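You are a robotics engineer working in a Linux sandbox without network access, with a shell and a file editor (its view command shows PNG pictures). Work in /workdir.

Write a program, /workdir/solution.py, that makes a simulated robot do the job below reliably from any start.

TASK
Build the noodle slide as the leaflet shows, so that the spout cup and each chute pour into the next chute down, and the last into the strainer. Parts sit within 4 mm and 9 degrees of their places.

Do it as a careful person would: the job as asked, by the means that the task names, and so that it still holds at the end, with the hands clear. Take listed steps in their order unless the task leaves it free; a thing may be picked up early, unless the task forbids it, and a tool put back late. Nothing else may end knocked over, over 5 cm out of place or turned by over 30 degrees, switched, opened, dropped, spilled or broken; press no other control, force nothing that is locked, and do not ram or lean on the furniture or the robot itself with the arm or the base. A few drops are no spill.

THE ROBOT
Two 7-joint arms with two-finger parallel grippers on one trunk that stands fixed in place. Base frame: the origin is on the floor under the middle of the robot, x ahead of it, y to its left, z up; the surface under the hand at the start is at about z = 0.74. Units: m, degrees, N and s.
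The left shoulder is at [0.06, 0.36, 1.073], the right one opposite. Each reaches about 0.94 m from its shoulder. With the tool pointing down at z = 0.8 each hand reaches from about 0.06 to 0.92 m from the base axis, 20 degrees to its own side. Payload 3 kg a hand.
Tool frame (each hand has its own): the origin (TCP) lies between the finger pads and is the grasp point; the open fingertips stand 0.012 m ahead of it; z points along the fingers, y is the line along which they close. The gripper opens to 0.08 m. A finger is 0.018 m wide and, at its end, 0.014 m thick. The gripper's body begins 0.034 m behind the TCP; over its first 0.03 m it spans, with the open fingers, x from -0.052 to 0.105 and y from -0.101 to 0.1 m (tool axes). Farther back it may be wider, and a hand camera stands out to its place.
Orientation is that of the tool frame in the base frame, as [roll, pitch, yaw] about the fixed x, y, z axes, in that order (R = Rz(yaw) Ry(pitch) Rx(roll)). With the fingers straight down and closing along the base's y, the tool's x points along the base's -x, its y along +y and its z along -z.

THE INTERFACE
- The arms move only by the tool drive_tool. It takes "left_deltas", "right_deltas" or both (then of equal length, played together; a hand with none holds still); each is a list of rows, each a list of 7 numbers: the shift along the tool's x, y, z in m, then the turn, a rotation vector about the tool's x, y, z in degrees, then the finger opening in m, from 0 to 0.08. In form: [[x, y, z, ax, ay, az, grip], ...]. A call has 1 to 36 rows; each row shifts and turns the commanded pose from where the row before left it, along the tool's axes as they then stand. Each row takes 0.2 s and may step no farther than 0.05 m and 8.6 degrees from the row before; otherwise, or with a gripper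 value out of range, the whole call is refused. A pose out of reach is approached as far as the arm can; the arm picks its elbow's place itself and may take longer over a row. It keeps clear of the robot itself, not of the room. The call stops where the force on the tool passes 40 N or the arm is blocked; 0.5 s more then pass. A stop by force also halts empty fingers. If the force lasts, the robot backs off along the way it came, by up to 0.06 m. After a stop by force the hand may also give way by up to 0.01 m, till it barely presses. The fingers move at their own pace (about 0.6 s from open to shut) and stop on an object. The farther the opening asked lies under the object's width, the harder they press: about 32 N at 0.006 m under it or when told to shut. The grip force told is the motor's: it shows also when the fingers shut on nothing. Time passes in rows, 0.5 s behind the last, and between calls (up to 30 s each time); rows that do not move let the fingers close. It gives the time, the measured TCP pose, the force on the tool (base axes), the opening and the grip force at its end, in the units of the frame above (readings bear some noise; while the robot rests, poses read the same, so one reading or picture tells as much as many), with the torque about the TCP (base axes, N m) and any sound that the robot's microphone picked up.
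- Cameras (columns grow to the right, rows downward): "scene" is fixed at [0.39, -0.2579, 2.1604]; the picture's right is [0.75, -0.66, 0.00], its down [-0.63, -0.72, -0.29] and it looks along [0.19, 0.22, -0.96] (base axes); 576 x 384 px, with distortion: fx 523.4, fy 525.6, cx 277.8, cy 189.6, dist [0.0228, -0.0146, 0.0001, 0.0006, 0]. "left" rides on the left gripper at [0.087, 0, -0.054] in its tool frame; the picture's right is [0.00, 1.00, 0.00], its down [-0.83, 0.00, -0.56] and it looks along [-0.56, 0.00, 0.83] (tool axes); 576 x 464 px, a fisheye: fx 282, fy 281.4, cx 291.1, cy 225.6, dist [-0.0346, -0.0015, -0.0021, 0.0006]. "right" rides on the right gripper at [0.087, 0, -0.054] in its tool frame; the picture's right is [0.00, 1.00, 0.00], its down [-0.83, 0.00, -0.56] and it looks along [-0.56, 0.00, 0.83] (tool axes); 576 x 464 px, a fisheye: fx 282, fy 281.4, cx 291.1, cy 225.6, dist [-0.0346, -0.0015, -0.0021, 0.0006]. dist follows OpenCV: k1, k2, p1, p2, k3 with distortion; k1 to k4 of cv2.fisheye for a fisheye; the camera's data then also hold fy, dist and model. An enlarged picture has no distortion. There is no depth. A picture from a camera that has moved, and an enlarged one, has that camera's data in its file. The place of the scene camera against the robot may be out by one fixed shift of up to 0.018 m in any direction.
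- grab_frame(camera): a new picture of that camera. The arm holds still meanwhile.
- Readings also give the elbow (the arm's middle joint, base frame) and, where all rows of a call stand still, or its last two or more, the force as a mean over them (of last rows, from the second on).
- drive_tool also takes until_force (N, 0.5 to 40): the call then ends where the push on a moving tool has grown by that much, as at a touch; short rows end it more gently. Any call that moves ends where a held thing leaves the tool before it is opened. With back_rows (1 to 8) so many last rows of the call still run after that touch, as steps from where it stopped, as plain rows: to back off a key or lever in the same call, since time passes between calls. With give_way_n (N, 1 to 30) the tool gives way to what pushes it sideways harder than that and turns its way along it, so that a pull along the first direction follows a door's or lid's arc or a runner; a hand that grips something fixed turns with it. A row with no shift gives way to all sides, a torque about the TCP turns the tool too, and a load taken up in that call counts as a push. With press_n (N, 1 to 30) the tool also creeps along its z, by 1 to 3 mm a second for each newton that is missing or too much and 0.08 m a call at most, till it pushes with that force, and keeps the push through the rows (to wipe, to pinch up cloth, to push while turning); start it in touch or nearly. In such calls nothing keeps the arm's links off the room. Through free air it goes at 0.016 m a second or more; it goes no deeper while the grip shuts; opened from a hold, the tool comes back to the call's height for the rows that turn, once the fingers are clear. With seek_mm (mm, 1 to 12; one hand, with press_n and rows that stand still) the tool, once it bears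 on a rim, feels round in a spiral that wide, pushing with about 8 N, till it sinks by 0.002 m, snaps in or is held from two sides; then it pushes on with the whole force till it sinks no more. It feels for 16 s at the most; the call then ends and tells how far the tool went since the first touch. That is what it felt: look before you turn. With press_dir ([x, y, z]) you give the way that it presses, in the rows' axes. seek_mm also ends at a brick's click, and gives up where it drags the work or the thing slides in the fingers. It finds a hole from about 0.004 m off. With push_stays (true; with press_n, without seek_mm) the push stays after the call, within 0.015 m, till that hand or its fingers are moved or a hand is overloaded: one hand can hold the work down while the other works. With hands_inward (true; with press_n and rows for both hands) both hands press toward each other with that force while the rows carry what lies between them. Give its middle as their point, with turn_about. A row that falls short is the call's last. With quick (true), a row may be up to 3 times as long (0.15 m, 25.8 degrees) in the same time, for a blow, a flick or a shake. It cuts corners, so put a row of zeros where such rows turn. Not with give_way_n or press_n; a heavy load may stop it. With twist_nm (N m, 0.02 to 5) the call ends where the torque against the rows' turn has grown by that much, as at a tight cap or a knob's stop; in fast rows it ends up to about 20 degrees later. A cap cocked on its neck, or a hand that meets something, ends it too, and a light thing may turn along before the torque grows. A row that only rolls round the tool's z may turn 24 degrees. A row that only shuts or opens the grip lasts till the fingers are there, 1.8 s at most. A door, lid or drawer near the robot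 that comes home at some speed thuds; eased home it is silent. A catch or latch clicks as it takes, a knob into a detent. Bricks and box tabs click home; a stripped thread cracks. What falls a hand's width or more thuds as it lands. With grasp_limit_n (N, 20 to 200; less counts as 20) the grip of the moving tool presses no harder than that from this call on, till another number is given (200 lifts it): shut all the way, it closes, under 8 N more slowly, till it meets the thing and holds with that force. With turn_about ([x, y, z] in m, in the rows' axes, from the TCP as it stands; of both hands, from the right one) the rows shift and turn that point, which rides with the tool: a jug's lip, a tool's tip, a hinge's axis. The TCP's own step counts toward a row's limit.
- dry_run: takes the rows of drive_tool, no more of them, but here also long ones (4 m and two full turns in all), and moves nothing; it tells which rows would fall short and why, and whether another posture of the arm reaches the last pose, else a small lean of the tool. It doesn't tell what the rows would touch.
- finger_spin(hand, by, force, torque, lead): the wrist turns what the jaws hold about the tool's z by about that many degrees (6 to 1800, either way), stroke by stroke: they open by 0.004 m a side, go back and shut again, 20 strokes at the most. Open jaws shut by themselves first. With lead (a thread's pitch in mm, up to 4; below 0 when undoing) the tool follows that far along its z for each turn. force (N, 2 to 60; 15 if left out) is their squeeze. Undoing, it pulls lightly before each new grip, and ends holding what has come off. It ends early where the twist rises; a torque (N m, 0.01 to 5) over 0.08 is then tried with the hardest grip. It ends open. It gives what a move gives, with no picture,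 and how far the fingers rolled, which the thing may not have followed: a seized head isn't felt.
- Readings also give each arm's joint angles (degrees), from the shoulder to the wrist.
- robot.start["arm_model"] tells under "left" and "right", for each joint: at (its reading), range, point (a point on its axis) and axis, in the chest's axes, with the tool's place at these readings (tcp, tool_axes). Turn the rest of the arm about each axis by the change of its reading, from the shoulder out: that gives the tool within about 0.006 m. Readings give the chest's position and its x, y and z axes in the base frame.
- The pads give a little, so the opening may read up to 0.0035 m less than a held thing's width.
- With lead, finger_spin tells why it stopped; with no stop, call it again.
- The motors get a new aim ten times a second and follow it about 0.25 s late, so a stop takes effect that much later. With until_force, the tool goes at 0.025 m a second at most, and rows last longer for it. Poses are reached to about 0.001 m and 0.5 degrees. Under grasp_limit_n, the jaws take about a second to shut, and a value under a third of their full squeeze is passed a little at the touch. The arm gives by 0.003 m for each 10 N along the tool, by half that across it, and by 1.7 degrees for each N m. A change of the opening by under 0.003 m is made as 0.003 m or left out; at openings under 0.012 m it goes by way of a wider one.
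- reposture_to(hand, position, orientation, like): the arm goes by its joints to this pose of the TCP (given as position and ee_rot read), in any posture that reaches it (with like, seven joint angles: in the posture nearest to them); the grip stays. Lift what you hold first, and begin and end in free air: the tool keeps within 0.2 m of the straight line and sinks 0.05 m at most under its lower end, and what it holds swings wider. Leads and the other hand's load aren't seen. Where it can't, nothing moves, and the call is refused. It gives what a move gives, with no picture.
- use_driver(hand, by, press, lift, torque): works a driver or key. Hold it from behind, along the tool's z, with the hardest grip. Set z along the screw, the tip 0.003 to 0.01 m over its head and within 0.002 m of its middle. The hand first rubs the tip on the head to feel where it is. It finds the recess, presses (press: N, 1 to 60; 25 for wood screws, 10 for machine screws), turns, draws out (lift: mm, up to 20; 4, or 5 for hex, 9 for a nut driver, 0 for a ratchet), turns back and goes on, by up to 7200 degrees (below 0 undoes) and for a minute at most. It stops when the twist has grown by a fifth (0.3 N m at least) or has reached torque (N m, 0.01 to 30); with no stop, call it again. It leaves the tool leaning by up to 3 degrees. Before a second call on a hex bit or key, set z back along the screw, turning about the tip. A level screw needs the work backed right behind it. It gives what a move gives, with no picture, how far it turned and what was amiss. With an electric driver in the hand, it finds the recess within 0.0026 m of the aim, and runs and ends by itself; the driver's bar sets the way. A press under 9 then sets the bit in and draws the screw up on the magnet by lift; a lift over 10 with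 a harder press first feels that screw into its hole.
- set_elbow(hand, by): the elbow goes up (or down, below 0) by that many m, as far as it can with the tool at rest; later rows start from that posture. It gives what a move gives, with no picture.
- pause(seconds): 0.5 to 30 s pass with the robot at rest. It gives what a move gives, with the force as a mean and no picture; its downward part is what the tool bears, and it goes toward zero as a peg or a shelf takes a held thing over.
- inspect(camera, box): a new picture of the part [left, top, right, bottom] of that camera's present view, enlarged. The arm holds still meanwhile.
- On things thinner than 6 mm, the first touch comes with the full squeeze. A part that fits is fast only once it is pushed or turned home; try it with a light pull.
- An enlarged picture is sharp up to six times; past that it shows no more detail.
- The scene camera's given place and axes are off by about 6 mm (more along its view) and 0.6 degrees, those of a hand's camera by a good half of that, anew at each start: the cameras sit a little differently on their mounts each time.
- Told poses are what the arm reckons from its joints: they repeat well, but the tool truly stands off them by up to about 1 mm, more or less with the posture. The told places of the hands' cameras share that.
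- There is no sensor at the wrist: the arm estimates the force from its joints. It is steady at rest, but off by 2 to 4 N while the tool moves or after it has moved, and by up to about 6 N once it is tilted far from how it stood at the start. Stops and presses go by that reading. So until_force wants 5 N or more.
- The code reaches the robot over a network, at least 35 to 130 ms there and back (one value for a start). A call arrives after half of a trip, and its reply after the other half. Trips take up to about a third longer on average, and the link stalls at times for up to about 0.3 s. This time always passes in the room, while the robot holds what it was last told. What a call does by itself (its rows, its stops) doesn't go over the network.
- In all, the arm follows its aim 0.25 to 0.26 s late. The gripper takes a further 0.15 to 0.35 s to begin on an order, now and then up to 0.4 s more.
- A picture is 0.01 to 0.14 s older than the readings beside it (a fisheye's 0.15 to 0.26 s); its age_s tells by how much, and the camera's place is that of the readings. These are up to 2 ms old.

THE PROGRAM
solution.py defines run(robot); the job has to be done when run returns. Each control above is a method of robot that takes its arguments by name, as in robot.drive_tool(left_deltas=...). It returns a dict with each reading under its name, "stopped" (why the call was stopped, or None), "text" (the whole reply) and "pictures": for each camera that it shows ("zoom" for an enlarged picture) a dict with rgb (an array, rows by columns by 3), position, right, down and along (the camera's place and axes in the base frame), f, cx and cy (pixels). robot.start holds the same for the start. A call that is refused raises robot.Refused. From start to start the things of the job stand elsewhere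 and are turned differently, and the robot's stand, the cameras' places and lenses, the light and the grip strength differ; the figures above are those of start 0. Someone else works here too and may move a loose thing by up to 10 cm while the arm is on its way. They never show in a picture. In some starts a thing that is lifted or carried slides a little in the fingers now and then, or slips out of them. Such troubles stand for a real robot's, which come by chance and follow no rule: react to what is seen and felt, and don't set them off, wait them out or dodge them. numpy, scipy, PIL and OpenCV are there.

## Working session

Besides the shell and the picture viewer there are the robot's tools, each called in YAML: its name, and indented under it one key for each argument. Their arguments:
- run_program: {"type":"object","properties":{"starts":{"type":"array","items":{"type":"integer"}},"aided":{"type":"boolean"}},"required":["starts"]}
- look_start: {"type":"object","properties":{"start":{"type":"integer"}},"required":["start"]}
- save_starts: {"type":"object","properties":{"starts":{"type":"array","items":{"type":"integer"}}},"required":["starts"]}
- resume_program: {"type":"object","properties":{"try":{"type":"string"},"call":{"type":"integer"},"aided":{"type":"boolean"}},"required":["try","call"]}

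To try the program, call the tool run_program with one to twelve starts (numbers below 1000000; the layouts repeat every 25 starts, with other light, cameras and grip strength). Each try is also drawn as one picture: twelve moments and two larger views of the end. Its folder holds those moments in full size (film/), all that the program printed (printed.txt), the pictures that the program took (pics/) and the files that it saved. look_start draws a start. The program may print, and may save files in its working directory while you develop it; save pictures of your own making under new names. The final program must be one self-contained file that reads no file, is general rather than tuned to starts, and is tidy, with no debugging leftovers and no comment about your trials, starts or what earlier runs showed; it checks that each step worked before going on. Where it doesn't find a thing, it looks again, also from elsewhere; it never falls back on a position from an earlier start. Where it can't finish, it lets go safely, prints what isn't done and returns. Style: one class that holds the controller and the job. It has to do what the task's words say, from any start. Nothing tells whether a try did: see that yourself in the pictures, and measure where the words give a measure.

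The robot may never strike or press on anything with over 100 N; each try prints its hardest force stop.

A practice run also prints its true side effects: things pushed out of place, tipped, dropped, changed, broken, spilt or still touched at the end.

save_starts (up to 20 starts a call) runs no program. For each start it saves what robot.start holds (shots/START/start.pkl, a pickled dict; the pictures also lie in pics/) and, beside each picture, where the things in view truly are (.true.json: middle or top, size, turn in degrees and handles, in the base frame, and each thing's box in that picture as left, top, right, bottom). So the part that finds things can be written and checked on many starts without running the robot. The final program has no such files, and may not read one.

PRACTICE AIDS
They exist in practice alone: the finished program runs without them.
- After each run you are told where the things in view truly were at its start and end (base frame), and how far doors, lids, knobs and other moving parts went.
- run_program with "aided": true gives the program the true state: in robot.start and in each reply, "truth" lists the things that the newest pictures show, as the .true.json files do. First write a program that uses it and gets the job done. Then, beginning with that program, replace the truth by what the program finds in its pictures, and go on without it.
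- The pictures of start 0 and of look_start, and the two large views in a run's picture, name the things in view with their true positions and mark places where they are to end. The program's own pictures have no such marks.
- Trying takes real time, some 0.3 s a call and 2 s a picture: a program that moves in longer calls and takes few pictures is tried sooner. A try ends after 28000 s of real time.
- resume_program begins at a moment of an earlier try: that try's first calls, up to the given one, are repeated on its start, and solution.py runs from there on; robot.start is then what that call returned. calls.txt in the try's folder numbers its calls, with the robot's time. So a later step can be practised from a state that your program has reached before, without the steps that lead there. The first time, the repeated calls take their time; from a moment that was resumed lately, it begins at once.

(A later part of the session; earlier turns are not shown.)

run_program:
  starts: [1,2,3,5,7,8,9,10,11,12,13,14]
  aided: true

```text
start 1: the program did not end by itself; ended at 35 s after 18 calls; force stops 0; side effects: none; picture: runs/020_start1/film.png
truly, at the start (base frame, m): noodle basin middle [0.758, 0.061, 0.756], turned -91.0 degrees; shortest pillar middle [0.747, 0.532, 0.769], turned -5.0 degrees; short pillar middle [0.691, 0.537, 0.793], turned -5.0 degrees; tall pillar middle [0.636, 0.542, 0.818], turned -5.0 degrees; tallest pillar middle [0.58, 0.547, 0.836], turned -5.0 degrees; bamboo chute middle [0.641, 0.32, 0.77], turned -5.0 degrees; bamboo chute middle [0.648, 0.395, 0.77], turned -5.0 degrees; bamboo chute middle [0.655, 0.471, 0.77], turned -5.0 degrees; spout cup middle [0.88, -0.243, 0.771], turned -5.0 degrees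; spout cup lid middle [0.708, -0.258, 0.756], turned 152.0 degrees; water pump middle [0.793, -0.251, 0.771], turned 161.0 degrees; noodle strainer middle [0.694, -0.151, 0.764], turned -126.0 degrees; relish dish middle [0.59, -0.14, 0.757], turned -159.0 degrees; relish dish middle [0.62, -0.262, 0.757], turned -34.0 degrees; cream tray middle [0.653, 0.425, 0.747], turned -5.0 degrees
truly, at the end (base frame, m): noodle basin middle [0.758, 0.061, 0.756], turned -91.0 degrees; shortest pillar middle [0.747, 0.532, 0.769], turned -5.0 degrees; short pillar middle [0.691, 0.537, 0.793], turned -5.0 degrees; tall pillar middle [0.636, 0.542, 0.818], turned -5.0 degrees; tallest pillar middle [0.58, 0.547, 0.836], turned -5.0 degrees; bamboo chute middle [0.641, 0.32, 0.77], turned -5.0 degrees; bamboo chute middle [0.648, 0.395, 0.77], turned -5.0 degrees; bamboo chute middle [0.655, 0.471, 0.77], turned -5.0 degrees; spout cup middle [0.88, -0.243, 0.771], turned -5.0 degrees; spout cup lid middle [0.708, -0.258, 0.756], turned 152.0 degrees; water pump middle [0.793, -0.251, 0.771], turned 161.0 degrees; noodle strainer middle [0.694, -0.151, 0.764], turned -126.0 degrees; relish dish middle [0.59, -0.14, 0.757], turned -159.0 degrees; relish dish middle [0.62, -0.262, 0.757], turned -34.0 degrees; blue tray middle [0.695, -0.22, 0.747], turned -90.0 degrees; noodle slide leaflet middle [1.079, -0.023, 0.873], turned -77.0 degrees

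start 2: the program ran to its end; ended at 411 s after 223 calls; force stops 0; side effects: slide lid is still touched; picture: runs/020_start2/film.png
truly, at the start (base frame, m): noodle basin middle [0.767, 0.012, 0.756], turned -87.0 degrees; shortest pillar middle [0.73, 0.473, 0.769], turned 3.0 degrees; short pillar middle [0.674, 0.471, 0.793], turned 3.0 degrees; tall pillar middle [0.618, 0.468, 0.818], turned 3.0 degrees; tallest pillar middle [0.562, 0.466, 0.836], turned 3.0 degrees; bamboo chute middle [0.654, 0.249, 0.77], turned 3.0 degrees; bamboo chute middle [0.651, 0.324, 0.77], turned 3.0 degrees; bamboo chute middle [0.647, 0.4, 0.77], turned 3.0 degrees; spout cup middle [0.819, -0.221, 0.775], turned -52.0 degrees; spout cup lid middle [0.726, -0.326, 0.756], turned 91.0 degrees; water pump middle [0.816, -0.342, 0.771], turned -56.0 degrees; noodle strainer middle [0.65, -0.212, 0.764], turned -27.0 degrees; relish dish middle [0.567, -0.231, 0.757], turned 93.0 degrees; relish dish middle [0.616, -0.322, 0.757], turned -177.0 degrees; cream tray middle [0.651, 0.355, 0.747], turned 3.0 degrees; blue tray middle [0.695, -0.27, 0.747], turned -90.0 degrees
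truly, at the end (base frame, m): noodle basin middle [0.674, 0.026, 0.756], turned -88.0 degrees; shortest pillar middle [0.601, -0.015, 0.777], turned -88.0 degrees; short pillar middle [0.685, -0.064, 0.801], turned -178.0 degrees; tall pillar middle [0.741, 0.023, 0.826], turned -89.0 degrees; tallest pillar middle [0.737, 0.133, 0.845], turned 2.0 degrees; bamboo chute middle [0.6, -0.017, 0.813], turned 91.0 degrees; bamboo chute middle [0.687, -0.064, 0.862], turned -178.0 degrees; bamboo chute middle [0.741, 0.024, 0.911], turned -89.0 degrees; spout cup middle [0.738, 0.121, 0.953], turned -87.0 degrees; spout cup lid middle [0.745, 0.129, 1.041], turned -26.0 degrees; water pump middle [0.675, 0.136, 0.779], turned -88.0 degrees; noodle strainer middle [0.609, 0.081, 0.766], turned -74.0 degrees; relish dish middle [0.686, 0.064, 0.777], turned -130.0 degrees; relish dish middle [0.672, 0.0, 0.777], turned 126.0 degrees; cream tray middle [0.651, 0.355, 0.747], turned 3.0 degrees; noodle slide leaflet middle [1.055, -0.074, 0.873], turned -83.0 degrees
the tallest pillar didn't sink into its place
the right hand was stopped: stopped in row 1 (right hand): the held thing left the tool; the commanded pose is now the measured one
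the lid didn't sink into its place
the lid didn't sink into its place
the lid didn't sink into its place
the lid didn't sink into its place
GAVE UP the lid isn't in its place
Traceback (most recent call last):
  File "solution.py", line 1481, in run
    try: j.run()
         ~~~~~^^
  File "solution.py", line 1362, in run
    self.take_step(name, seat)
    ~~~~~~~~~~~~~~^^^^^^^^^^^^
  File "solution.py", line 1438, in g
    try: r=f(self,*a,**k)
           ~^^^^^^^^^^^^^
  File "solution.py", line 1462, in _take
    try: _ts(self,*a)
         ~~~^^^^^^^^^
  File "solution.py", line 1356, in take_step
    raise RuntimeError(f"the {name} isn't in its place")
RuntimeError: the lid isn't in its place

VERDICT ['lid [ 9.3 -4.7 50.8] 0']
began 13:56:17 wall 969 calls 222 pics 55 clock 411.3 cpu 46

start 3: the program ran to its end; ended at 399 s after 204 calls; force stops 0; side effects: slide lid is still touched; picture: runs/020_start3/film.png
truly, at the start (base frame, m): noodle basin middle [0.827, -0.001, 0.756], turned -10.0 degrees; shortest pillar middle [0.789, 0.465, 0.769], turned 0.0 degrees; short pillar middle [0.733, 0.465, 0.793], turned 0.0 degrees; tall pillar middle [0.677, 0.465, 0.818], turned 0.0 degrees; tallest pillar middle [0.621, 0.465, 0.836], turned 0.0 degrees; bamboo chute middle [0.703, 0.244, 0.77], turned 0.0 degrees; bamboo chute middle [0.703, 0.32, 0.77], turned 0.0 degrees; bamboo chute middle [0.703, 0.396, 0.77], turned 0.0 degrees; spout cup middle [0.853, -0.244, 0.775], turned 54.0 degrees; spout cup lid middle [0.736, -0.323, 0.756], turned 177.0 degrees; water pump middle [0.811, -0.351, 0.771], turned 150.0 degrees; noodle strainer middle [0.745, -0.246, 0.764], turned 79.0 degrees; relish dish middle [0.654, -0.237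, 0.757], turned 122.0 degrees; relish dish middle [0.655, -0.313, 0.757], turned 107.0 degrees; cream tray middle [0.705, 0.35, 0.747], turned 0.0 degrees; blue tray middle [0.744, -0.268, 0.747], turned -93.0 degrees
truly, at the end (base frame, m): noodle basin middle [0.737, 0.042, 0.756], turned -10.0 degrees; shortest pillar middle [0.761, -0.038, 0.777], turned 170.0 degrees; short pillar middle [0.827, 0.034, 0.801], turned 169.0 degrees; tall pillar middle [0.753, 0.107, 0.826], turned -10.0 degrees; tallest pillar middle [0.645, 0.126, 0.844], turned -9.0 degrees; bamboo chute middle [0.763, -0.039, 0.813], turned 169.0 degrees; bamboo chute middle [0.828, 0.036, 0.862], turned -100.0 degrees; bamboo chute middle [0.752, 0.107, 0.911], turned -10.0 degrees; spout cup middle [0.658, 0.124, 0.953], turned -7.0 degrees; spout cup lid middle [0.65, 0.128, 1.039], turned -79.0 degrees; water pump middle [0.63, 0.066, 0.779], turned 170.0 degrees; noodle strainer middle [0.669, -0.011, 0.766], turned 76.0 degrees; relish dish middle [0.703, 0.061, 0.777], turned 71.0 degrees; relish dish middle [0.763, 0.034, 0.777], turned -165.0 degrees; cream tray middle [0.705, 0.35, 0.747], turned 0.0 degrees
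the lid didn't sink into its place
the lid didn't sink into its place
the lid didn't sink into its place
the lid didn't sink into its place
GAVE UP the lid isn't in its place
Traceback (most recent call last):
  File "solution.py", line 1481, in run
    try: j.run()
         ~~~~~^^
  File "solution.py", line 1362, in run
    self.take_step(name, seat)
    ~~~~~~~~~~~~~~^^^^^^^^^^^^
  File "solution.py", line 1438, in g
    try: r=f(self,*a,**k)
           ~^^^^^^^^^^^^^
  File "solution.py", line 1462, in _take
    try: _ts(self,*a)
         ~~~^^^^^^^^^
  File "solution.py", line 1356, in take_step
    raise RuntimeError(f"the {name} isn't in its place")
RuntimeError: the lid isn't in its place

VERDICT ['lid [ 5.5  3.3 49.8] 0']
began 13:57:02 wall 924 calls 203 pics 54 clock 399.0 cpu 47

start 5: the program ran to its end; ended at 3 s after 2 calls; force stops 1, the hardest at 40 N; side effects: none; picture: runs/020_start5/film.png
truly, at the start (base frame, m): noodle basin middle [0.737, -0.113, 0.756], turned -94.0 degrees; shortest pillar middle [0.741, 0.33, 0.769], turned 0.0 degrees; short pillar middle [0.685, 0.33, 0.793], turned 0.0 degrees; tall pillar middle [0.629, 0.33, 0.818], turned 0.0 degrees; tallest pillar middle [0.573, 0.33, 0.836], turned 0.0 degrees; bamboo chute middle [0.656, 0.109, 0.77], turned 0.0 degrees; bamboo chute middle [0.656, 0.185, 0.77], turned 0.0 degrees; bamboo chute middle [0.689, 0.273, 0.77], turned 5.0 degrees; spout cup middle [0.833, -0.367, 0.775], turned -33.0 degrees; spout cup lid middle [0.69, -0.475, 0.756], turned 180.0 degrees; water pump middle [0.774, -0.486, 0.771], turned -156.0 degrees; noodle strainer middle [0.72, -0.395, 0.764], turned -90.0 degrees; relish dish middle [0.633, -0.399, 0.757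], turned -15.0 degrees; relish dish middle [0.595, -0.465, 0.757], turned 180.0 degrees; cream tray middle [0.657, 0.215, 0.747], turned 0.0 degrees; blue tray middle [0.695, -0.42, 0.747], turned -90.0 degrees
truly, at the end (base frame, m): noodle basin middle [0.737, -0.113, 0.756], turned -94.0 degrees; shortest pillar middle [0.741, 0.33, 0.769], turned 0.0 degrees; short pillar middle [0.685, 0.33, 0.793], turned 0.0 degrees; tall pillar middle [0.629, 0.33, 0.818], turned 0.0 degrees; tallest pillar middle [0.573, 0.33, 0.836], turned 0.0 degrees; bamboo chute middle [0.656, 0.109, 0.77], turned 0.0 degrees; bamboo chute middle [0.656, 0.185, 0.77], turned 0.0 degrees; bamboo chute middle [0.689, 0.273, 0.77], turned 5.0 degrees; spout cup middle [0.833, -0.367, 0.775], turned -33.0 degrees; spout cup lid middle [0.69, -0.475, 0.756], turned 180.0 degrees; water pump middle [0.774, -0.486, 0.771], turned -156.0 degrees; noodle strainer middle [0.72, -0.395, 0.764], turned -90.0 degrees; relish dish middle [0.633, -0.399, 0.757], turned -15.0 degrees; relish dish middle [0.595, -0.465, 0.757], turned 180.0 degrees; blue tray middle [0.695, -0.42, 0.747], turned -90.0 degrees
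n make_room
    self.park(HANDS[1 - HANDS.index(hand)])
    ~~~~~~~~~^^^^^^^^^^^^^^^^^^^^^^^^^^^^^^
  File "solution.py", line 966, in park
    self.go(hand, parking)
    ~~~~~~~^^^^^^^^^^^^^^^
  File "solution.py", line 956, in go
    self.move(hand, *corners)
    ~~~~~~~~~^^^^^^^^^^^^^^^^
  File "solution.py", line 929, in move
    raise RuntimeError(f"the {hand} hand was stopped: {stopped}")
RuntimeError: the left hand was stopped: stopped in row 11 (left hand): the force on the tool passed its limit at 40 N (the readings are from after the stop); the commanded pose is now the measured one

VERDICT ['pump [  25.8 -482.6   -8. ] 28', 'strainer [  43.  -344.1   -2. ] 0', 'dish [-118.5 -323.3  -20. ] 0', 'dish [ -98.4 -260.5  -20. ] 0', 'shortest pillar [ 81.1 475.9  -8. ] 4', 'chute [ -2.5 254.9 -43. ] -86', 'short pillar [-54.3 533.1  -8. ] 4', 'chute [-81.9 312.1 -92. ] -176', 'tall pillar [-173.5  452.    -8. ] 4', 'chute [-145.1  231.  -141. ] 94', 'tallest pillar [-236.6  342.3   -8. ] 4', 'spout cup [  12.7 -347.7 -178. ] 61', 'lid [-119.6 -462.7 -233.2] 0']
began 13:57:45 wall 6 calls 1 pics 0 clock 2.8 cpu 0

start 7: the program did not end by itself; ended at 35 s after 18 calls; force stops 0; side effects: none; picture: runs/020_start7/film.png
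truly, at the start (base frame, m): noodle basin middle [0.753, 0.07, 0.756], turned -87.0 degrees; shortest pillar middle [0.739, 0.515, 0.769], turned 0.0 degrees; short pillar middle [0.683, 0.515, 0.793], turned 0.0 degrees; tall pillar middle [0.627, 0.515, 0.818], turned 0.0 degrees; tallest pillar middle [0.571, 0.515, 0.836], turned 0.0 degrees; bamboo chute middle [0.653, 0.294, 0.77], turned 0.0 degrees; bamboo chute middle [0.653, 0.37, 0.77], turned 0.0 degrees; bamboo chute middle [0.653, 0.446, 0.77], turned 0.0 degrees; spout cup middle [0.886, -0.209, 0.771], turned 69.0 degrees; spout cup lid middle [0.69, -0.275, 0.756], turned -180.0 degrees; water pump middle [0.761, -0.189, 0.771], turned -180.0 degrees; noodle strainer middle [0.682, -0.195, 0.764], turned -106.0 degrees; relish dish middle [0.573, -0.177, 0.757], turned -24.0 degrees; relish dish middle [0.593, -0.244, 0.757], turned -93.0 degrees; cream tray middle [0.655, 0.4, 0.747], turned 0.0 degrees; blue tray middle [0.695, -0.22, 0.747], turned -90.0 degrees
truly, at the end (base frame, m): noodle basin middle [0.753, 0.07, 0.756], turned -87.0 degrees; shortest pillar middle [0.739, 0.515, 0.769], turned 0.0 degrees; short pillar middle [0.683, 0.515, 0.793], turned 0.0 degrees; tall pillar middle [0.627, 0.515, 0.818], turned 0.0 degrees; tallest pillar middle [0.571, 0.515, 0.836], turned 0.0 degrees; bamboo chute middle [0.653, 0.294, 0.77], turned 0.0 degrees; bamboo chute middle [0.653, 0.37, 0.77], turned 0.0 degrees; bamboo chute middle [0.653, 0.446, 0.77], turned 0.0 degrees; spout cup middle [0.886, -0.209, 0.771], turned 69.0 degrees; spout cup lid middle [0.69, -0.275, 0.756], turned -180.0 degrees; water pump middle [0.761, -0.189, 0.771], turned -180.0 degrees; noodle strainer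 middle [0.682, -0.195, 0.764], turned -106.0 degrees; relish dish middle [0.573, -0.177, 0.757], turned -24.0 degrees; relish dish middle [0.593, -0.244, 0.757], turned -93.0 degrees; blue tray middle [0.695, -0.22, 0.747], turned -90.0 degrees; noodle slide leaflet middle [1.056, 0.122, 0.873], turned -95.0 degrees

start 8: the program ran to its end; ended at 388 s after 201 calls; force stops 0; side effects: slide lid is still touched; picture: runs/020_start8/film.png
truly, at the start (base frame, m): noodle basin middle [0.772, -0.026, 0.756], turned -83.0 degrees; shortest pillar middle [0.747, 0.42, 0.769], turned -5.0 degrees; short pillar middle [0.691, 0.425, 0.793], turned -5.0 degrees; tall pillar middle [0.635, 0.429, 0.818], turned -5.0 degrees; tallest pillar middle [0.579, 0.434, 0.836], turned -5.0 degrees; bamboo chute middle [0.643, 0.207, 0.77], turned -5.0 degrees; bamboo chute middle [0.649, 0.283, 0.77], turned -5.0 degrees; bamboo chute middle [0.656, 0.358, 0.77], turned -5.0 degrees; spout cup middle [0.874, -0.342, 0.771], turned -130.0 degrees; spout cup lid middle [0.681, -0.391, 0.756], turned -34.0 degrees; water pump middle [0.768, -0.358, 0.771], turned -120.0 degrees; noodle strainer middle [0.737, -0.268, 0.764], turned -162.0 degrees; relish dish middle [0.593, -0.271, 0.757], turned -180.0 degrees; relish dish middle [0.599, -0.381, 0.757], turned 5.0 degrees; blue tray middle [0.693, -0.316, 0.747], turned -90.0 degrees; cream tray middle [0.653, 0.312, 0.747], turned -5.0 degrees
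truly, at the end (base frame, m): noodle basin middle [0.633, -0.027, 0.756], turned -83.0 degrees; shortest pillar middle [0.563, -0.073, 0.777], turned -83.0 degrees; short pillar middle [0.652, -0.115, 0.801], turned -173.0 degrees; tall pillar middle [0.7, -0.023, 0.826], turned -83.0 degrees; tallest pillar middle [0.686, 0.085, 0.844], turned -83.0 degrees; bamboo chute middle [0.563, -0.074, 0.813], turned 97.0 degrees; bamboo chute middle [0.654, -0.116, 0.862], turned -173.0 degrees; bamboo chute middle [0.7, -0.021, 0.911], turned -83.0 degrees; spout cup middle [0.688, 0.073, 0.953], turned -82.0 degrees; spout cup lid middle [0.68, 0.085, 1.039], turned 1.0 degrees; water pump middle [0.624, 0.083, 0.779], turned -173.0 degrees; noodle strainer middle [0.563, 0.024, 0.766], turned -160.0 degrees; relish dish middle [0.641, 0.012, 0.777], turned 115.0 degrees; relish dish middle [0.633, -0.053, 0.777], turned 16.0 degrees; cream tray middle [0.653, 0.312, 0.747], turned -5.0 degrees
the lid didn't sink into its place
the lid doesn't sit right
the lid didn't sink into its place
the lid didn't sink into its place
GAVE UP the lid isn't in its place
Traceback (most recent call last):
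  File "solution.py", line 1481, in run
    try: j.run()
         ~~~~~^^
  File "solution.py", line 1362, in run
    self.take_step(name, seat)
    ~~~~~~~~~~~~~~^^^^^^^^^^^^
  File "solution.py", line 1438, in g
    try: r=f(self,*a,**k)
           ~^^^^^^^^^^^^^
  File "solution.py", line 1462, in _take
    try: _ts(self,*a)
         ~~~^^^^^^^^^
  File "solution.py", line 1356, in take_step
    raise RuntimeError(f"the {name} isn't in its place")
RuntimeError: the lid isn't in its place

VERDICT ['pump unseen', 'dish [ 8.6 65.1  0. ] 0', 'lid [-5.1 -0.7 47.8] 0']
began 13:56:22 wall 914 calls 200 pics 53 clock 388.1 cpu 45

start 9: the program ran to its end; ended at 381 s after 195 calls; force stops 0; side effects: none; picture: runs/020_start9/film.png
truly, at the start (base frame, m): noodle basin middle [0.749, 0.015, 0.756], turned -91.0 degrees; shortest pillar middle [0.739, 0.465, 0.769], turned 0.0 degrees; short pillar middle [0.683, 0.465, 0.793], turned 0.0 degrees; tall pillar middle [0.627, 0.465, 0.818], turned 0.0 degrees; tallest pillar middle [0.571, 0.465, 0.836], turned 0.0 degrees; bamboo chute middle [0.628, 0.248, 0.77], turned -1.0 degrees; bamboo chute middle [0.653, 0.32, 0.77], turned 0.0 degrees; bamboo chute middle [0.653, 0.396, 0.77], turned 0.0 degrees; spout cup middle [0.898, -0.274, 0.771], turned -55.0 degrees; spout cup lid middle [0.724, -0.311, 0.756], turned -96.0 degrees; water pump middle [0.885, -0.358, 0.768], turned -91.0 degrees; noodle strainer middle [0.757, -0.222, 0.764], turned 27.0 degrees; relish dish middle [0.577, -0.199, 0.757], turned 131.0 degrees; relish dish middle [0.586, -0.347, 0.757], turned 81.0 degrees; blue tray middle [0.695, -0.27, 0.747], turned -90.0 degrees; cream tray middle [0.655, 0.35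, 0.747], turned 0.0 degrees
truly, at the end (base frame, m): noodle basin middle [0.672, 0.014, 0.756], turned -91.0 degrees; shortest pillar middle [0.596, -0.022, 0.777], turned -92.0 degrees; short pillar middle [0.677, -0.077, 0.801], turned 178.0 degrees; tall pillar middle [0.737, 0.007, 0.826], turned -3.0 degrees; tallest pillar middle [0.74, 0.117, 0.844], turned -91.0 degrees; bamboo chute middle [0.596, -0.024, 0.813], turned 88.0 degrees; bamboo chute middle [0.679, -0.076, 0.862], turned 178.0 degrees; bamboo chute middle [0.738, 0.009, 0.911], turned -91.0 degrees; spout cup middle [0.74, 0.104, 0.953], turned -91.0 degrees; spout cup lid middle [0.741, 0.117, 0.989], turned 173.0 degrees; water pump middle [0.678, 0.124, 0.779], turned -3.0 degrees; noodle strainer middle [0.609, 0.073, 0.766], turned 16.0 degrees; relish dish middle [0.685, 0.052, 0.778], turned 68.0 degrees; relish dish middle [0.668, -0.012, 0.777], turned 24.0 degrees; cream tray middle [0.655, 0.35, 0.747], turned 0.0 degrees
VERDICT ['dish [ 0.4  0.  -1. ] 0']
began 13:57:01 wall 894 calls 194 pics 49 clock 381.2 cpu 45

start 10: the program ran to its end; ended at 3 s after 2 calls; force stops 1, the hardest at 56 N; side effects: none; picture: runs/020_start10/film.png
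truly, at the start (base frame, m): noodle basin middle [0.796, -0.132, 0.756], turned 178.0 degrees; shortest pillar middle [0.789, 0.33, 0.769], turned 1.0 degrees; short pillar middle [0.733, 0.329, 0.793], turned 1.0 degrees; tall pillar middle [0.677, 0.328, 0.818], turned 1.0 degrees; tallest pillar middle [0.621, 0.328, 0.836], turned 1.0 degrees; bamboo chute middle [0.706, 0.108, 0.77], turned 1.0 degrees; bamboo chute middle [0.705, 0.184, 0.77], turned 1.0 degrees; bamboo chute middle [0.704, 0.26, 0.77], turned 1.0 degrees; spout cup middle [0.85, -0.424, 0.775], turned 142.0 degrees; spout cup lid middle [0.728, -0.463, 0.756], turned 164.0 degrees; water pump middle [0.934, -0.513, 0.768], turned -4.0 degrees; noodle strainer middle [0.729, -0.368, 0.764], turned -101.0 degrees; relish dish middle [0.618, -0.395, 0.757], turned -170.0 degrees; relish dish middle [0.657, -0.476, 0.757], turned 76.0 degrees; cream tray middle [0.706, 0.214, 0.747], turned 1.0 degrees
truly, at the end (base frame, m): noodle basin middle [0.796, -0.132, 0.756], turned 178.0 degrees; shortest pillar middle [0.789, 0.33, 0.769], turned 1.0 degrees; short pillar middle [0.733, 0.329, 0.793], turned 1.0 degrees; tall pillar middle [0.677, 0.328, 0.818], turned 1.0 degrees; tallest pillar middle [0.621, 0.328, 0.836], turned 1.0 degrees; bamboo chute middle [0.706, 0.108, 0.77], turned 1.0 degrees; bamboo chute middle [0.705, 0.184, 0.77], turned 1.0 degrees; bamboo chute middle [0.704, 0.26, 0.77], turned 1.0 degrees; spout cup middle [0.85, -0.424, 0.775], turned 142.0 degrees; spout cup lid middle [0.728, -0.463, 0.756], turned 164.0 degrees; water pump middle [0.934, -0.513, 0.768], turned -4.0 degrees; noodle strainer middle [0.729, -0.368, 0.764], turned -101.0 degrees; relish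 dish middle [0.618, -0.395, 0.757], turned -170.0 degrees; relish dish middle [0.657, -0.476, 0.757], turned 76.0 degrees
n make_room
    self.park(HANDS[1 - HANDS.index(hand)])
    ~~~~~~~~~^^^^^^^^^^^^^^^^^^^^^^^^^^^^^^
  File "solution.py", line 966, in park
    self.go(hand, parking)
    ~~~~~~~^^^^^^^^^^^^^^^
  File "solution.py", line 956, in go
    self.move(hand, *corners)
    ~~~~~~~~~^^^^^^^^^^^^^^^^
  File "solution.py", line 929, in move
    raise RuntimeError(f"the {hand} hand was stopped: {stopped}")
RuntimeError: the left hand was stopped: stopped in row 10 (left hand): the force on the tool passed its limit at 56 N (the readings are from after the stop); the commanded pose is now the measured one

VERDICT ['pump [  28.1 -373.7  -12. ] -2', 'strainer [-127.  -298.1   -2. ] 0', 'dish [-215.8 -249.8  -20. ] 0', 'dish [-152.3 -267.7  -20. ] 0', 'shortest pillar [ 28.6 386.1  -8. ] 3', 'chute [-53.  164.1 -43. ] 3', 'short pillar [ 26.9 466.5  -8. ] 3', 'chute [  1.3 245.5 -92. ] -87', 'tall pillar [-112.3  525.8   -8. ] 3', 'chute [ -81.9  305.8 -141. ] -177', 'tallest pillar [-278.2  529.    -8. ] 3', 'spout cup [ -39.1 -230.8 -178. ] -36', 'lid [-171.2 -262.  -233.2] 0']
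began 13:56:17 wall 6 calls 1 pics 0 clock 2.8 cpu 0

start 11: the program ran to its end; ended at 490 s after 242 calls; force stops 0; side effects: slide lid is still touched; picture: runs/020_start11/film.png
truly, at the start (base frame, m): noodle basin middle [0.785, -0.08, 0.756], turned -90.0 degrees; shortest pillar middle [0.798, 0.36, 0.769], turned -3.0 degrees; short pillar middle [0.742, 0.363, 0.793], turned -3.0 degrees; tall pillar middle [0.686, 0.366, 0.818], turned -3.0 degrees; tallest pillar middle [0.63, 0.37, 0.836], turned -3.0 degrees; bamboo chute middle [0.665, 0.147, 0.77], turned -5.0 degrees; bamboo chute middle [0.704, 0.22, 0.77], turned -3.0 degrees; bamboo chute middle [0.708, 0.296, 0.77], turned -3.0 degrees; spout cup middle [0.932, -0.296, 0.771], turned 64.0 degrees; spout cup lid middle [0.74, -0.425, 0.756], turned 180.0 degrees; water pump middle [0.923, -0.463, 0.768], turned 128.0 degrees; noodle strainer middle [0.761, -0.313, 0.764], turned 35.0 degrees; relish dish middle [0.652, -0.356, 0.757], turned 52.0 degrees; relish dish middle [0.636, -0.453, 0.757], turned -117.0 degrees; cream tray middle [0.707, 0.25, 0.747], turned -3.0 degrees; blue tray middle [0.745, -0.37, 0.747], turned -90.0 degrees
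truly, at the end (base frame, m): noodle basin middle [0.676, -0.08, 0.756], turned -90.0 degrees; shortest pillar middle [0.601, -0.119, 0.777], turned -90.0 degrees; tall pillar middle [0.742, -0.085, 0.826], turned -179.0 degrees; tallest pillar middle [0.742, 0.024, 0.844], turned 0.0 degrees; bamboo chute middle [0.685, -0.17, 0.862], turned -176.0 degrees; bamboo chute middle [0.601, -0.121, 0.813], turned 90.0 degrees; bamboo chute middle [0.741, -0.083, 0.911], turned -90.0 degrees; spout cup middle [0.741, 0.012, 0.953], turned -93.0 degrees; spout cup lid middle [0.743, 0.031, 1.039], turned 7.0 degrees; water pump middle [0.679, 0.03, 0.779], turned 87.0 degrees; cream tray middle [0.707, 0.25, 0.747], turned -3.0 degrees; noodle slide leaflet middle [1.118, -0.079, 0.873], turned -98.0 degrees
the pump doesn't sit right
the pump wasn't where it had been
the tallest pillar doesn't sit right
the lid didn't sink into its place
the lid didn't sink into its place
the lid didn't sink into its place
the lid didn't sink into its place
GAVE UP the lid isn't in its place
Traceback (most recent call last):
  File "solution.py", line 1481, in run
    try: j.run()
         ~~~~~^^
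  File "solution.py", line 1362, in run
    self.take_step(name, seat)
    ~~~~~~~~~~~~~~^^^^^^^^^^^^
  File "solution.py", line 1438, in g
    try: r=f(self,*a,**k)
           ~^^^^^^^^^^^^^
  File "solution.py", line 1462, in _take
    try: _ts(self,*a)
         ~~~^^^^^^^^^
  File "solution.py", line 1356, in take_step
    raise RuntimeError(f"the {name} isn't in its place")
RuntimeError: the lid isn't in its place

VERDICT ['strainer unseen', 'dish unseen', 'dish unseen', 'short pillar unseen', 'lid [ 1.6  5.5 49.8] 0']
began 13:57:47 wall 1077 calls 241 pics 63 clock 489.4 cpu 49

start 12: the program ran to its end; ended at 446 s after 218 calls; force stops 0; side effects: none; picture: runs/020_start12/film.png
truly, at the start (base frame, m): noodle basin middle [0.752, 0.082, 0.756], turned -94.0 degrees; shortest pillar middle [0.728, 0.536, 0.769], turned 3.0 degrees; short pillar middle [0.672, 0.533, 0.793], turned 3.0 degrees; tall pillar middle [0.616, 0.53, 0.818], turned 3.0 degrees; tallest pillar middle [0.56, 0.526, 0.836], turned 3.0 degrees; bamboo chute middle [0.655, 0.311, 0.77], turned 3.0 degrees; bamboo chute middle [0.651, 0.387, 0.77], turned 3.0 degrees; bamboo chute middle [0.646, 0.462, 0.77], turned 3.0 degrees; spout cup middle [0.804, -0.179, 0.775], turned 58.0 degrees; spout cup lid middle [0.699, -0.293, 0.756], turned -176.0 degrees; water pump middle [0.796, -0.275, 0.771], turned 85.0 degrees; noodle strainer middle [0.675, -0.16, 0.764], turned -12.0 degrees; relish dish middle [0.597, -0.2, 0.757], turned -176.0 degrees; relish dish middle [0.602, -0.311, 0.757], turned -139.0 degrees; blue tray middle [0.7, -0.238, 0.747], turned -86.0 degrees; cream tray middle [0.651, 0.417, 0.747], turned 3.0 degrees
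truly, at the end (base frame, m): noodle basin middle [0.627, 0.051, 0.756], turned -94.0 degrees; shortest pillar middle [0.55, 0.019, 0.777], turned -95.0 degrees; short pillar middle [0.628, -0.039, 0.801], turned -94.0 degrees; tall pillar middle [0.692, 0.041, 0.826], turned -94.0 degrees; tallest pillar middle [0.701, 0.151, 0.844], turned -94.0 degrees; bamboo chute middle [0.549, 0.018, 0.813], turned 85.0 degrees; bamboo chute middle [0.63, -0.04, 0.862], turned 175.0 degrees; bamboo chute middle [0.692, 0.043, 0.911], turned -95.0 degrees; spout cup middle [0.7, 0.138, 0.953], turned -93.0 degrees; spout cup lid middle [0.701, 0.151, 0.989], turned 71.0 degrees; water pump middle [0.64, 0.161, 0.779], turned -5.0 degrees; noodle strainer middle [0.568, 0.113, 0.766], turned -101.0 degrees; relish dish middle [0.642, 0.088, 0.777], turned -36.0 degrees; relish dish middle [0.62, 0.026, 0.777], turned -173.0 degrees; cream tray middle [0.651, 0.417, 0.747], turned 3.0 degrees
the strainer doesn't sit right
the spout cup didn't sink into its place
VERDICT ok
began 13:56:22 wall 1029 calls 217 pics 56 clock 445.9 cpu 50

start 13: the program ran to its end; ended at 2 s after 2 calls; force stops 1, the hardest at 62 N; side effects: none; picture: runs/020_start13/film.png
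truly, at the start (base frame, m): noodle basin middle [0.743, -0.119, 0.756], turned -93.0 degrees; shortest pillar middle [0.722, 0.326, 0.769], turned 0.0 degrees; short pillar middle [0.666, 0.327, 0.793], turned 0.0 degrees; tall pillar middle [0.61, 0.327, 0.818], turned 0.0 degrees; tallest pillar middle [0.554, 0.327, 0.836], turned 0.0 degrees; bamboo chute middle [0.594, 0.121, 0.771], turned -178.0 degrees; bamboo chute middle [0.636, 0.182, 0.77], turned 0.0 degrees; bamboo chute middle [0.636, 0.258, 0.77], turned 0.0 degrees; spout cup middle [0.81, -0.367, 0.775], turned -165.0 degrees; spout cup lid middle [0.662, -0.49, 0.756], turned -69.0 degrees; water pump middle [0.887, -0.514, 0.768], turned -61.0 degrees; noodle strainer middle [0.69, -0.375, 0.764], turned 180.0 degrees; relish dish middle [0.586, -0.397, 0.757], turned 73.0 degrees; relish dish middle [0.609, -0.331, 0.757], turned -2.0 degrees; cream tray middle [0.637, 0.212, 0.747], turned 0.0 degrees; blue tray middle [0.695, -0.42, 0.747], turned -90.0 degrees
truly, at the end (base frame, m): noodle basin middle [0.743, -0.119, 0.756], turned -93.0 degrees; shortest pillar middle [0.722, 0.326, 0.769], turned 0.0 degrees; short pillar middle [0.666, 0.327, 0.793], turned 0.0 degrees; tall pillar middle [0.61, 0.327, 0.818], turned 0.0 degrees; tallest pillar middle [0.554, 0.327, 0.836], turned 0.0 degrees; bamboo chute middle [0.594, 0.121, 0.771], turned -178.0 degrees; bamboo chute middle [0.636, 0.182, 0.77], turned 0.0 degrees; bamboo chute middle [0.636, 0.258, 0.77], turned 0.0 degrees; spout cup middle [0.81, -0.367, 0.775], turned -165.0 degrees; spout cup lid middle [0.662, -0.49, 0.756], turned -69.0 degrees; water pump middle [0.887, -0.514, 0.768], turned -61.0 degrees; noodle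 strainer middle [0.69, -0.375, 0.764], turned 180.0 degrees; relish dish middle [0.586, -0.397, 0.757], turned 73.0 degrees; relish dish middle [0.609, -0.331, 0.757], turned -2.0 degrees; blue tray middle [0.695, -0.42, 0.747], turned -90.0 degrees
in make_room
    self.park(HANDS[1 - HANDS.index(hand)])
    ~~~~~~~~~^^^^^^^^^^^^^^^^^^^^^^^^^^^^^^
  File "solution.py", line 966, in park
    self.go(hand, parking)
    ~~~~~~~^^^^^^^^^^^^^^^
  File "solution.py", line 956, in go
    self.move(hand, *corners)
    ~~~~~~~~~^^^^^^^^^^^^^^^^
  File "solution.py", line 929, in move
    raise RuntimeError(f"the {hand} hand was stopped: {stopped}")
RuntimeError: the left hand was stopped: stopped in row 8 (left hand): the force on the tool passed its limit at 62 N (the readings are from after the stop); the commanded pose is now the measured one

VERDICT ['pump [ 134.7 -504.8  -12. ] 32', 'strainer [   8.1 -317.1   -2. ] 0', 'dish [-147.9 -249.5  -20. ] 0', 'dish [-128.9 -186.4  -20. ] 0', 'shortest pillar [ 55.5 479.2  -8. ] 3', 'chute [-73.9 274.2 -43. ] 95', 'short pillar [-80.9 536.   -8. ] 3', 'chute [-154.3  330.   -92. ] 5', 'tall pillar [-198.7  453.8   -8. ] 3', 'chute [-216.1  247.8 -141. ] -85', 'tallest pillar [-259.8  344.1   -8. ] 3', 'spout cup [   8.5 -346.6 -178. ] -72', 'lid [-151.8 -472.9 -233.2] 0']
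began 13:57:05 wall 5 calls 1 pics 0 clock 2.4 cpu 0

start 14: the program ran to its end; ended at 364 s after 178 calls; force stops 0; side effects: none; picture: runs/020_start14/film.png
truly, at the start (base frame, m): noodle basin middle [0.835, -0.036, 0.756], turned -94.0 degrees; shortest pillar middle [0.785, 0.423, 0.769], turned -2.0 degrees; short pillar middle [0.729, 0.425, 0.793], turned -2.0 degrees; tall pillar middle [0.673, 0.427, 0.818], turned -2.0 degrees; tallest pillar middle [0.617, 0.429, 0.836], turned -2.0 degrees; bamboo chute middle [0.691, 0.205, 0.77], turned -2.0 degrees; bamboo chute middle [0.694, 0.281, 0.77], turned -2.0 degrees; bamboo chute middle [0.697, 0.357, 0.77], turned -2.0 degrees; spout cup middle [0.845, -0.273, 0.775], turned -90.0 degrees; spout cup lid middle [0.716, -0.396, 0.756], turned -74.0 degrees; water pump middle [0.832, -0.373, 0.771], turned 172.0 degrees; noodle strainer middle [0.72, -0.284, 0.764], turned -92.0 degrees; relish dish middle [0.645, -0.275, 0.757], turned 180.0 degrees; relish dish middle [0.645, -0.365, 0.757], turned 180.0 degrees; blue tray middle [0.745, -0.32, 0.747], turned -90.0 degrees; cream tray middle [0.697, 0.311, 0.747], turned -2.0 degrees
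truly, at the end (base frame, m): noodle basin middle [0.681, -0.007, 0.756], turned -95.0 degrees; shortest pillar middle [0.604, -0.04, 0.777], turned -95.0 degrees; short pillar middle [0.682, -0.098, 0.801], turned 174.0 degrees; tall pillar middle [0.747, -0.018, 0.826], turned 175.0 degrees; tallest pillar middle [0.756, 0.092, 0.844], turned -5.0 degrees; bamboo chute middle [0.604, -0.041, 0.813], turned 85.0 degrees; bamboo chute middle [0.684, -0.098, 0.862], turned 175.0 degrees; bamboo chute middle [0.747, -0.016, 0.911], turned -95.0 degrees; spout cup middle [0.754, 0.079, 0.953], turned -95.0 degrees; spout cup lid middle [0.756, 0.093, 0.989], turned 177.0 degrees; water pump middle [0.694, 0.102, 0.779], turned 172.0 degrees; noodle strainer middle [0.623, 0.056, 0.766], turned -69.0 degrees; relish dish middle [0.696, 0.029, 0.777], turned 125.0 degrees; relish dish middle [0.675, -0.032, 0.777], turned 131.0 degrees
VERDICT ok
began 13:57:42 wall 810 calls 177 pics 49 clock 364.4 cpu 43
```

```bash
cd /workdir; tail -3 runs/020_start1/log.txt | cut -c1-200; cat runs/020_start1/printed.txt | tail -5; tail -3 runs/020_start7/log.txt| cut -c1-200;  grep -h "drive" runs/020_start{5,10,13}/log.txt | cut -c1-120; grep "!!" runs/020_*/log.txt | sed 's/runs.020_//; s/.log.txt//; s/  */ /g' | cut -c1-230; ls runs/020_start13 runs/020_start13/*/ | head -40
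```

```text
  18   35.0    96  find ('chute', ([0.642, 0.32, 0.744], 'err [ 0.1 -0.1  0.1] yaw -0.0 lean 0.0/0')) cpu 1.7
  18   35.0    99  find ('chute', ([0.649, 0.395, 0.744], 'err [0.  0.3 0.3] yaw -0.2 lean 0.0/0')) cpu 1.6
  18   35.0   100  find ('tall pillar', ([0.635, 0.542, 0.744], 'err [-0.5  0.3 -0.1] yaw 0.1 lean 0.0/0')) cpu 0.6
  18   34.5    90  find ('chute', ([0.654, 0.445, 0.745], 'err [-0.1 -0.8  0.7] yaw 0.0 lean 0.0/0')) cpu 2.1
  18   34.5    93  find ('chute', ([0.655, 0.294, 0.744], 'err [ 0.1 -0.1 -0.3] yaw 0.1 lean 0.1/0')) cpu 2.0
  18   34.5    94  find ('tall pillar', ([0.626, 0.514, 0.746], 'err [-1.4 -0.6  1.6] yaw -1.9 lean 0.0/0')) cpu 0.6
   1    2.8     4  drive left 14 {} [ 435.   449.  1097.4] F [ 1.5 -5.2 -0.2] w 0.0799 stop: stopped in row 11 (left han
   1    2.8     4  drive left 13 {} [ 432.   449.3 1096.6] F [ 1.6 -3.5 -0.8] w 0.08 stop: stopped in row 10 (left hand)
   1    2.4     3  drive left 11 {} [ 426.6  449.4 1090.1] F [ 2.7 -5.2  1. ] w 0.08 stop: stopped in row 8 (left hand):
start11: 24 77.5 165 !!MOVED noodle basin [-109. 0. 0.] to [0.676, -0.08, 0.756] yaw -90.0 -90.0 tilt 0 foot 0.74 [('right', [0.567, -0.0798, 0.7687]), ('left', [0.4191, 0.4802, 1.0972])]
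start11: 127 268.1 586 !!SLID short pillar [-1.2 -0.8 2.4] tilt 0 z 0.801
start11: 185 382.3 851 !!SLID tallest pillar [0.2 0.2 3.1] tilt 0 z 0.8
start11: 195 403.9 894 !!MOVED short pillar [2. 4. 1.] to [0.685, -0.167, 0.802] yaw 180.0 -179.0 tilt 4 foot 0.752 [('right', [0.9299, -0.3086, 0.799]), ('left', [0.4187, 0.4783, 1.1009])]
start11: 195 403.9 894 !!MOVED bamboo chute [4. 8. 1.] to [0.689, -0.163, 0.863] yaw 179.0 -175.0 tilt 4 foot 0.832 [('right', [0.9299, -0.3086, 0.799]), ('left', [0.4187, 0.4783, 1.1009])]
start11: 197 407.0 905 !!MOVED short pillar [-1. -4. 0.] to [0.684, -0.171, 0.802] yaw -179.0 -180.0 tilt 1 foot 0.752 [('right', [0.9291, -0.3081, 0.8489]), ('left', [0.4187, 0.4784, 1.101])]
start11: 197 407.0 905 !!MOVED bamboo chute [-3. -8. 0.] to [0.686, -0.171, 0.863] yaw -175.0 -176.0 tilt 1 foot 0.835 [('right', [0.9291, -0.3081, 0.8489]), ('left', [0.4187, 0.4784, 1.101])]
start12: 24 77.8 183 !!MOVED noodle basin [-124. -30. 0.] to [0.628, 0.052, 0.756] yaw -94.0 -95.0 tilt 0 foot 0.74 [('right', [0.5197, 0.0616, 0.7684]), ('left', [0.4222, 0.4802, 1.1011])]
start14: 24 77.8 161 !!MOVED noodle basin [-154. 29. 0.] to [0.682, -0.007, 0.756] yaw -94.0 -95.0 tilt 0 foot 0.74 [('right', [0.5741, 0.0037, 0.7679]), ('left', [0.4197, 0.479, 1.0997])]
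start2: 24 75.2 161 !!MOVED noodle basin [-94. 15. 0.] to [0.673, 0.027, 0.756] yaw -87.0 -87.0 tilt 0 foot 0.74 [('right', [0.5649, 0.0222, 0.7686]), ('left', [0.4213, 0.4805, 1.1007])]
start2: 68 147.4 318 !!SLID relish dish [ 2.5 -0.5 -0.2] tilt 2 z 0.814
start2: 114 231.9 503 !!SLID short pillar [ 0.8 -0.2 3.5] tilt 1 z 0.798
start2: 126 257.5 565 !!SLID bamboo chute [-0.6 -0.8 -2.7] tilt 5 z 0.883
start2: 167 321.4 735 !!MOVED tall pillar [-6. -9. 1.] to [0.734, 0.016, 0.827] yaw -88.0 -88.0 tilt 8 foot 0.751 [('right', [0.42, -0.4788, 1.1017]), ('left', [0.7342, 0.137, 0.9807])]
start2: 167 321.4 735 !!MOVED bamboo chute [-12. -17. 1.] to [0.727, 0.01, 0.912] yaw -88.0 -88.0 tilt 8 foot 0.877 [('right', [0.42, -0.4788, 1.1017]), ('left', [0.7342, 0.137, 0.9807])]
start2: 181 343.5 791 !!SLID spout cup [-4.1 8.9 6. ] tilt 0 z 0.744
start2: 196 372.8 865 !!MOVED tall pillar [ 6. 6. -1.] to [0.741, 0.023, 0.826] yaw -88.0 -89.0 tilt 0 foot 0.752 [('right', [0.7399, 0.1344, 1.0295]), ('left', [0.4188, 0.4786, 1.0997])]
start2: 196 372.8 865 !!MOVED bamboo chute [13. 14. 0.] to [0.741, 0.025, 0.912] yaw -88.0 -89.0 tilt 0 foot 0.885 [('right', [0.7399, 0.1344, 1.0295]), ('left', [0.4188, 0.4786, 1.0997])]
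start2: 216 405.1 950 !!SLID spout cup lid [ 1.5 -0.4 -2.2] tilt 1 z 0.983
start3: 24 74.6 165 !!MOVED noodle basin [-90. 43. 0.] to [0.737, 0.042, 0.756] yaw -10.0 -10.0 tilt 0 foot 0.74 [('right', [0.591, 0.0691, 0.7682]), ('left', [0.4198, 0.479, 1.0992])]
start3: 126 278.5 621 !!SLID bamboo chute [-2. -0.1 1.8] tilt 3 z 0.872
start8: 24 78.4 177 !!MOVED noodle basin [-139. -1. 0.] to [0.633, -0.027, 0.756] yaw -83.0 -83.0 tilt 0 foot 0.74 [('right', [0.5257, -0.0394, 0.7679]), ('left', [0.4204, 0.4807, 1.1002])]
start9: 24 76.3 167 !!MOVED noodle basin [-78. -1. 0.] to [0.672, 0.014, 0.756] yaw -91.0 -91.0 tilt 0 foot 0.74 [('right', [0.5636, 0.0187, 0.7681]), ('left', [0.4221, 0.4794, 1.1015])]
runs/020_start13:
calls.txt
film
film.png
log.txt
pics
pics.pkl
printed.txt
solution.py

runs/020_start13/film/:
00_0s.png
01_0s.png
02_0s.png
03_2s.png
04_2s.png
05_2s.png
06_2s.png
07_2s.png
08_2s.png
09_2s.png
10_2s.png
11_2s.png

runs/020_start13/pics/:
000_left.json
000_left.png
000_right.json
000_right.png
000_scene.json
000_scene.png
002_scene.json
002_scene.png
```

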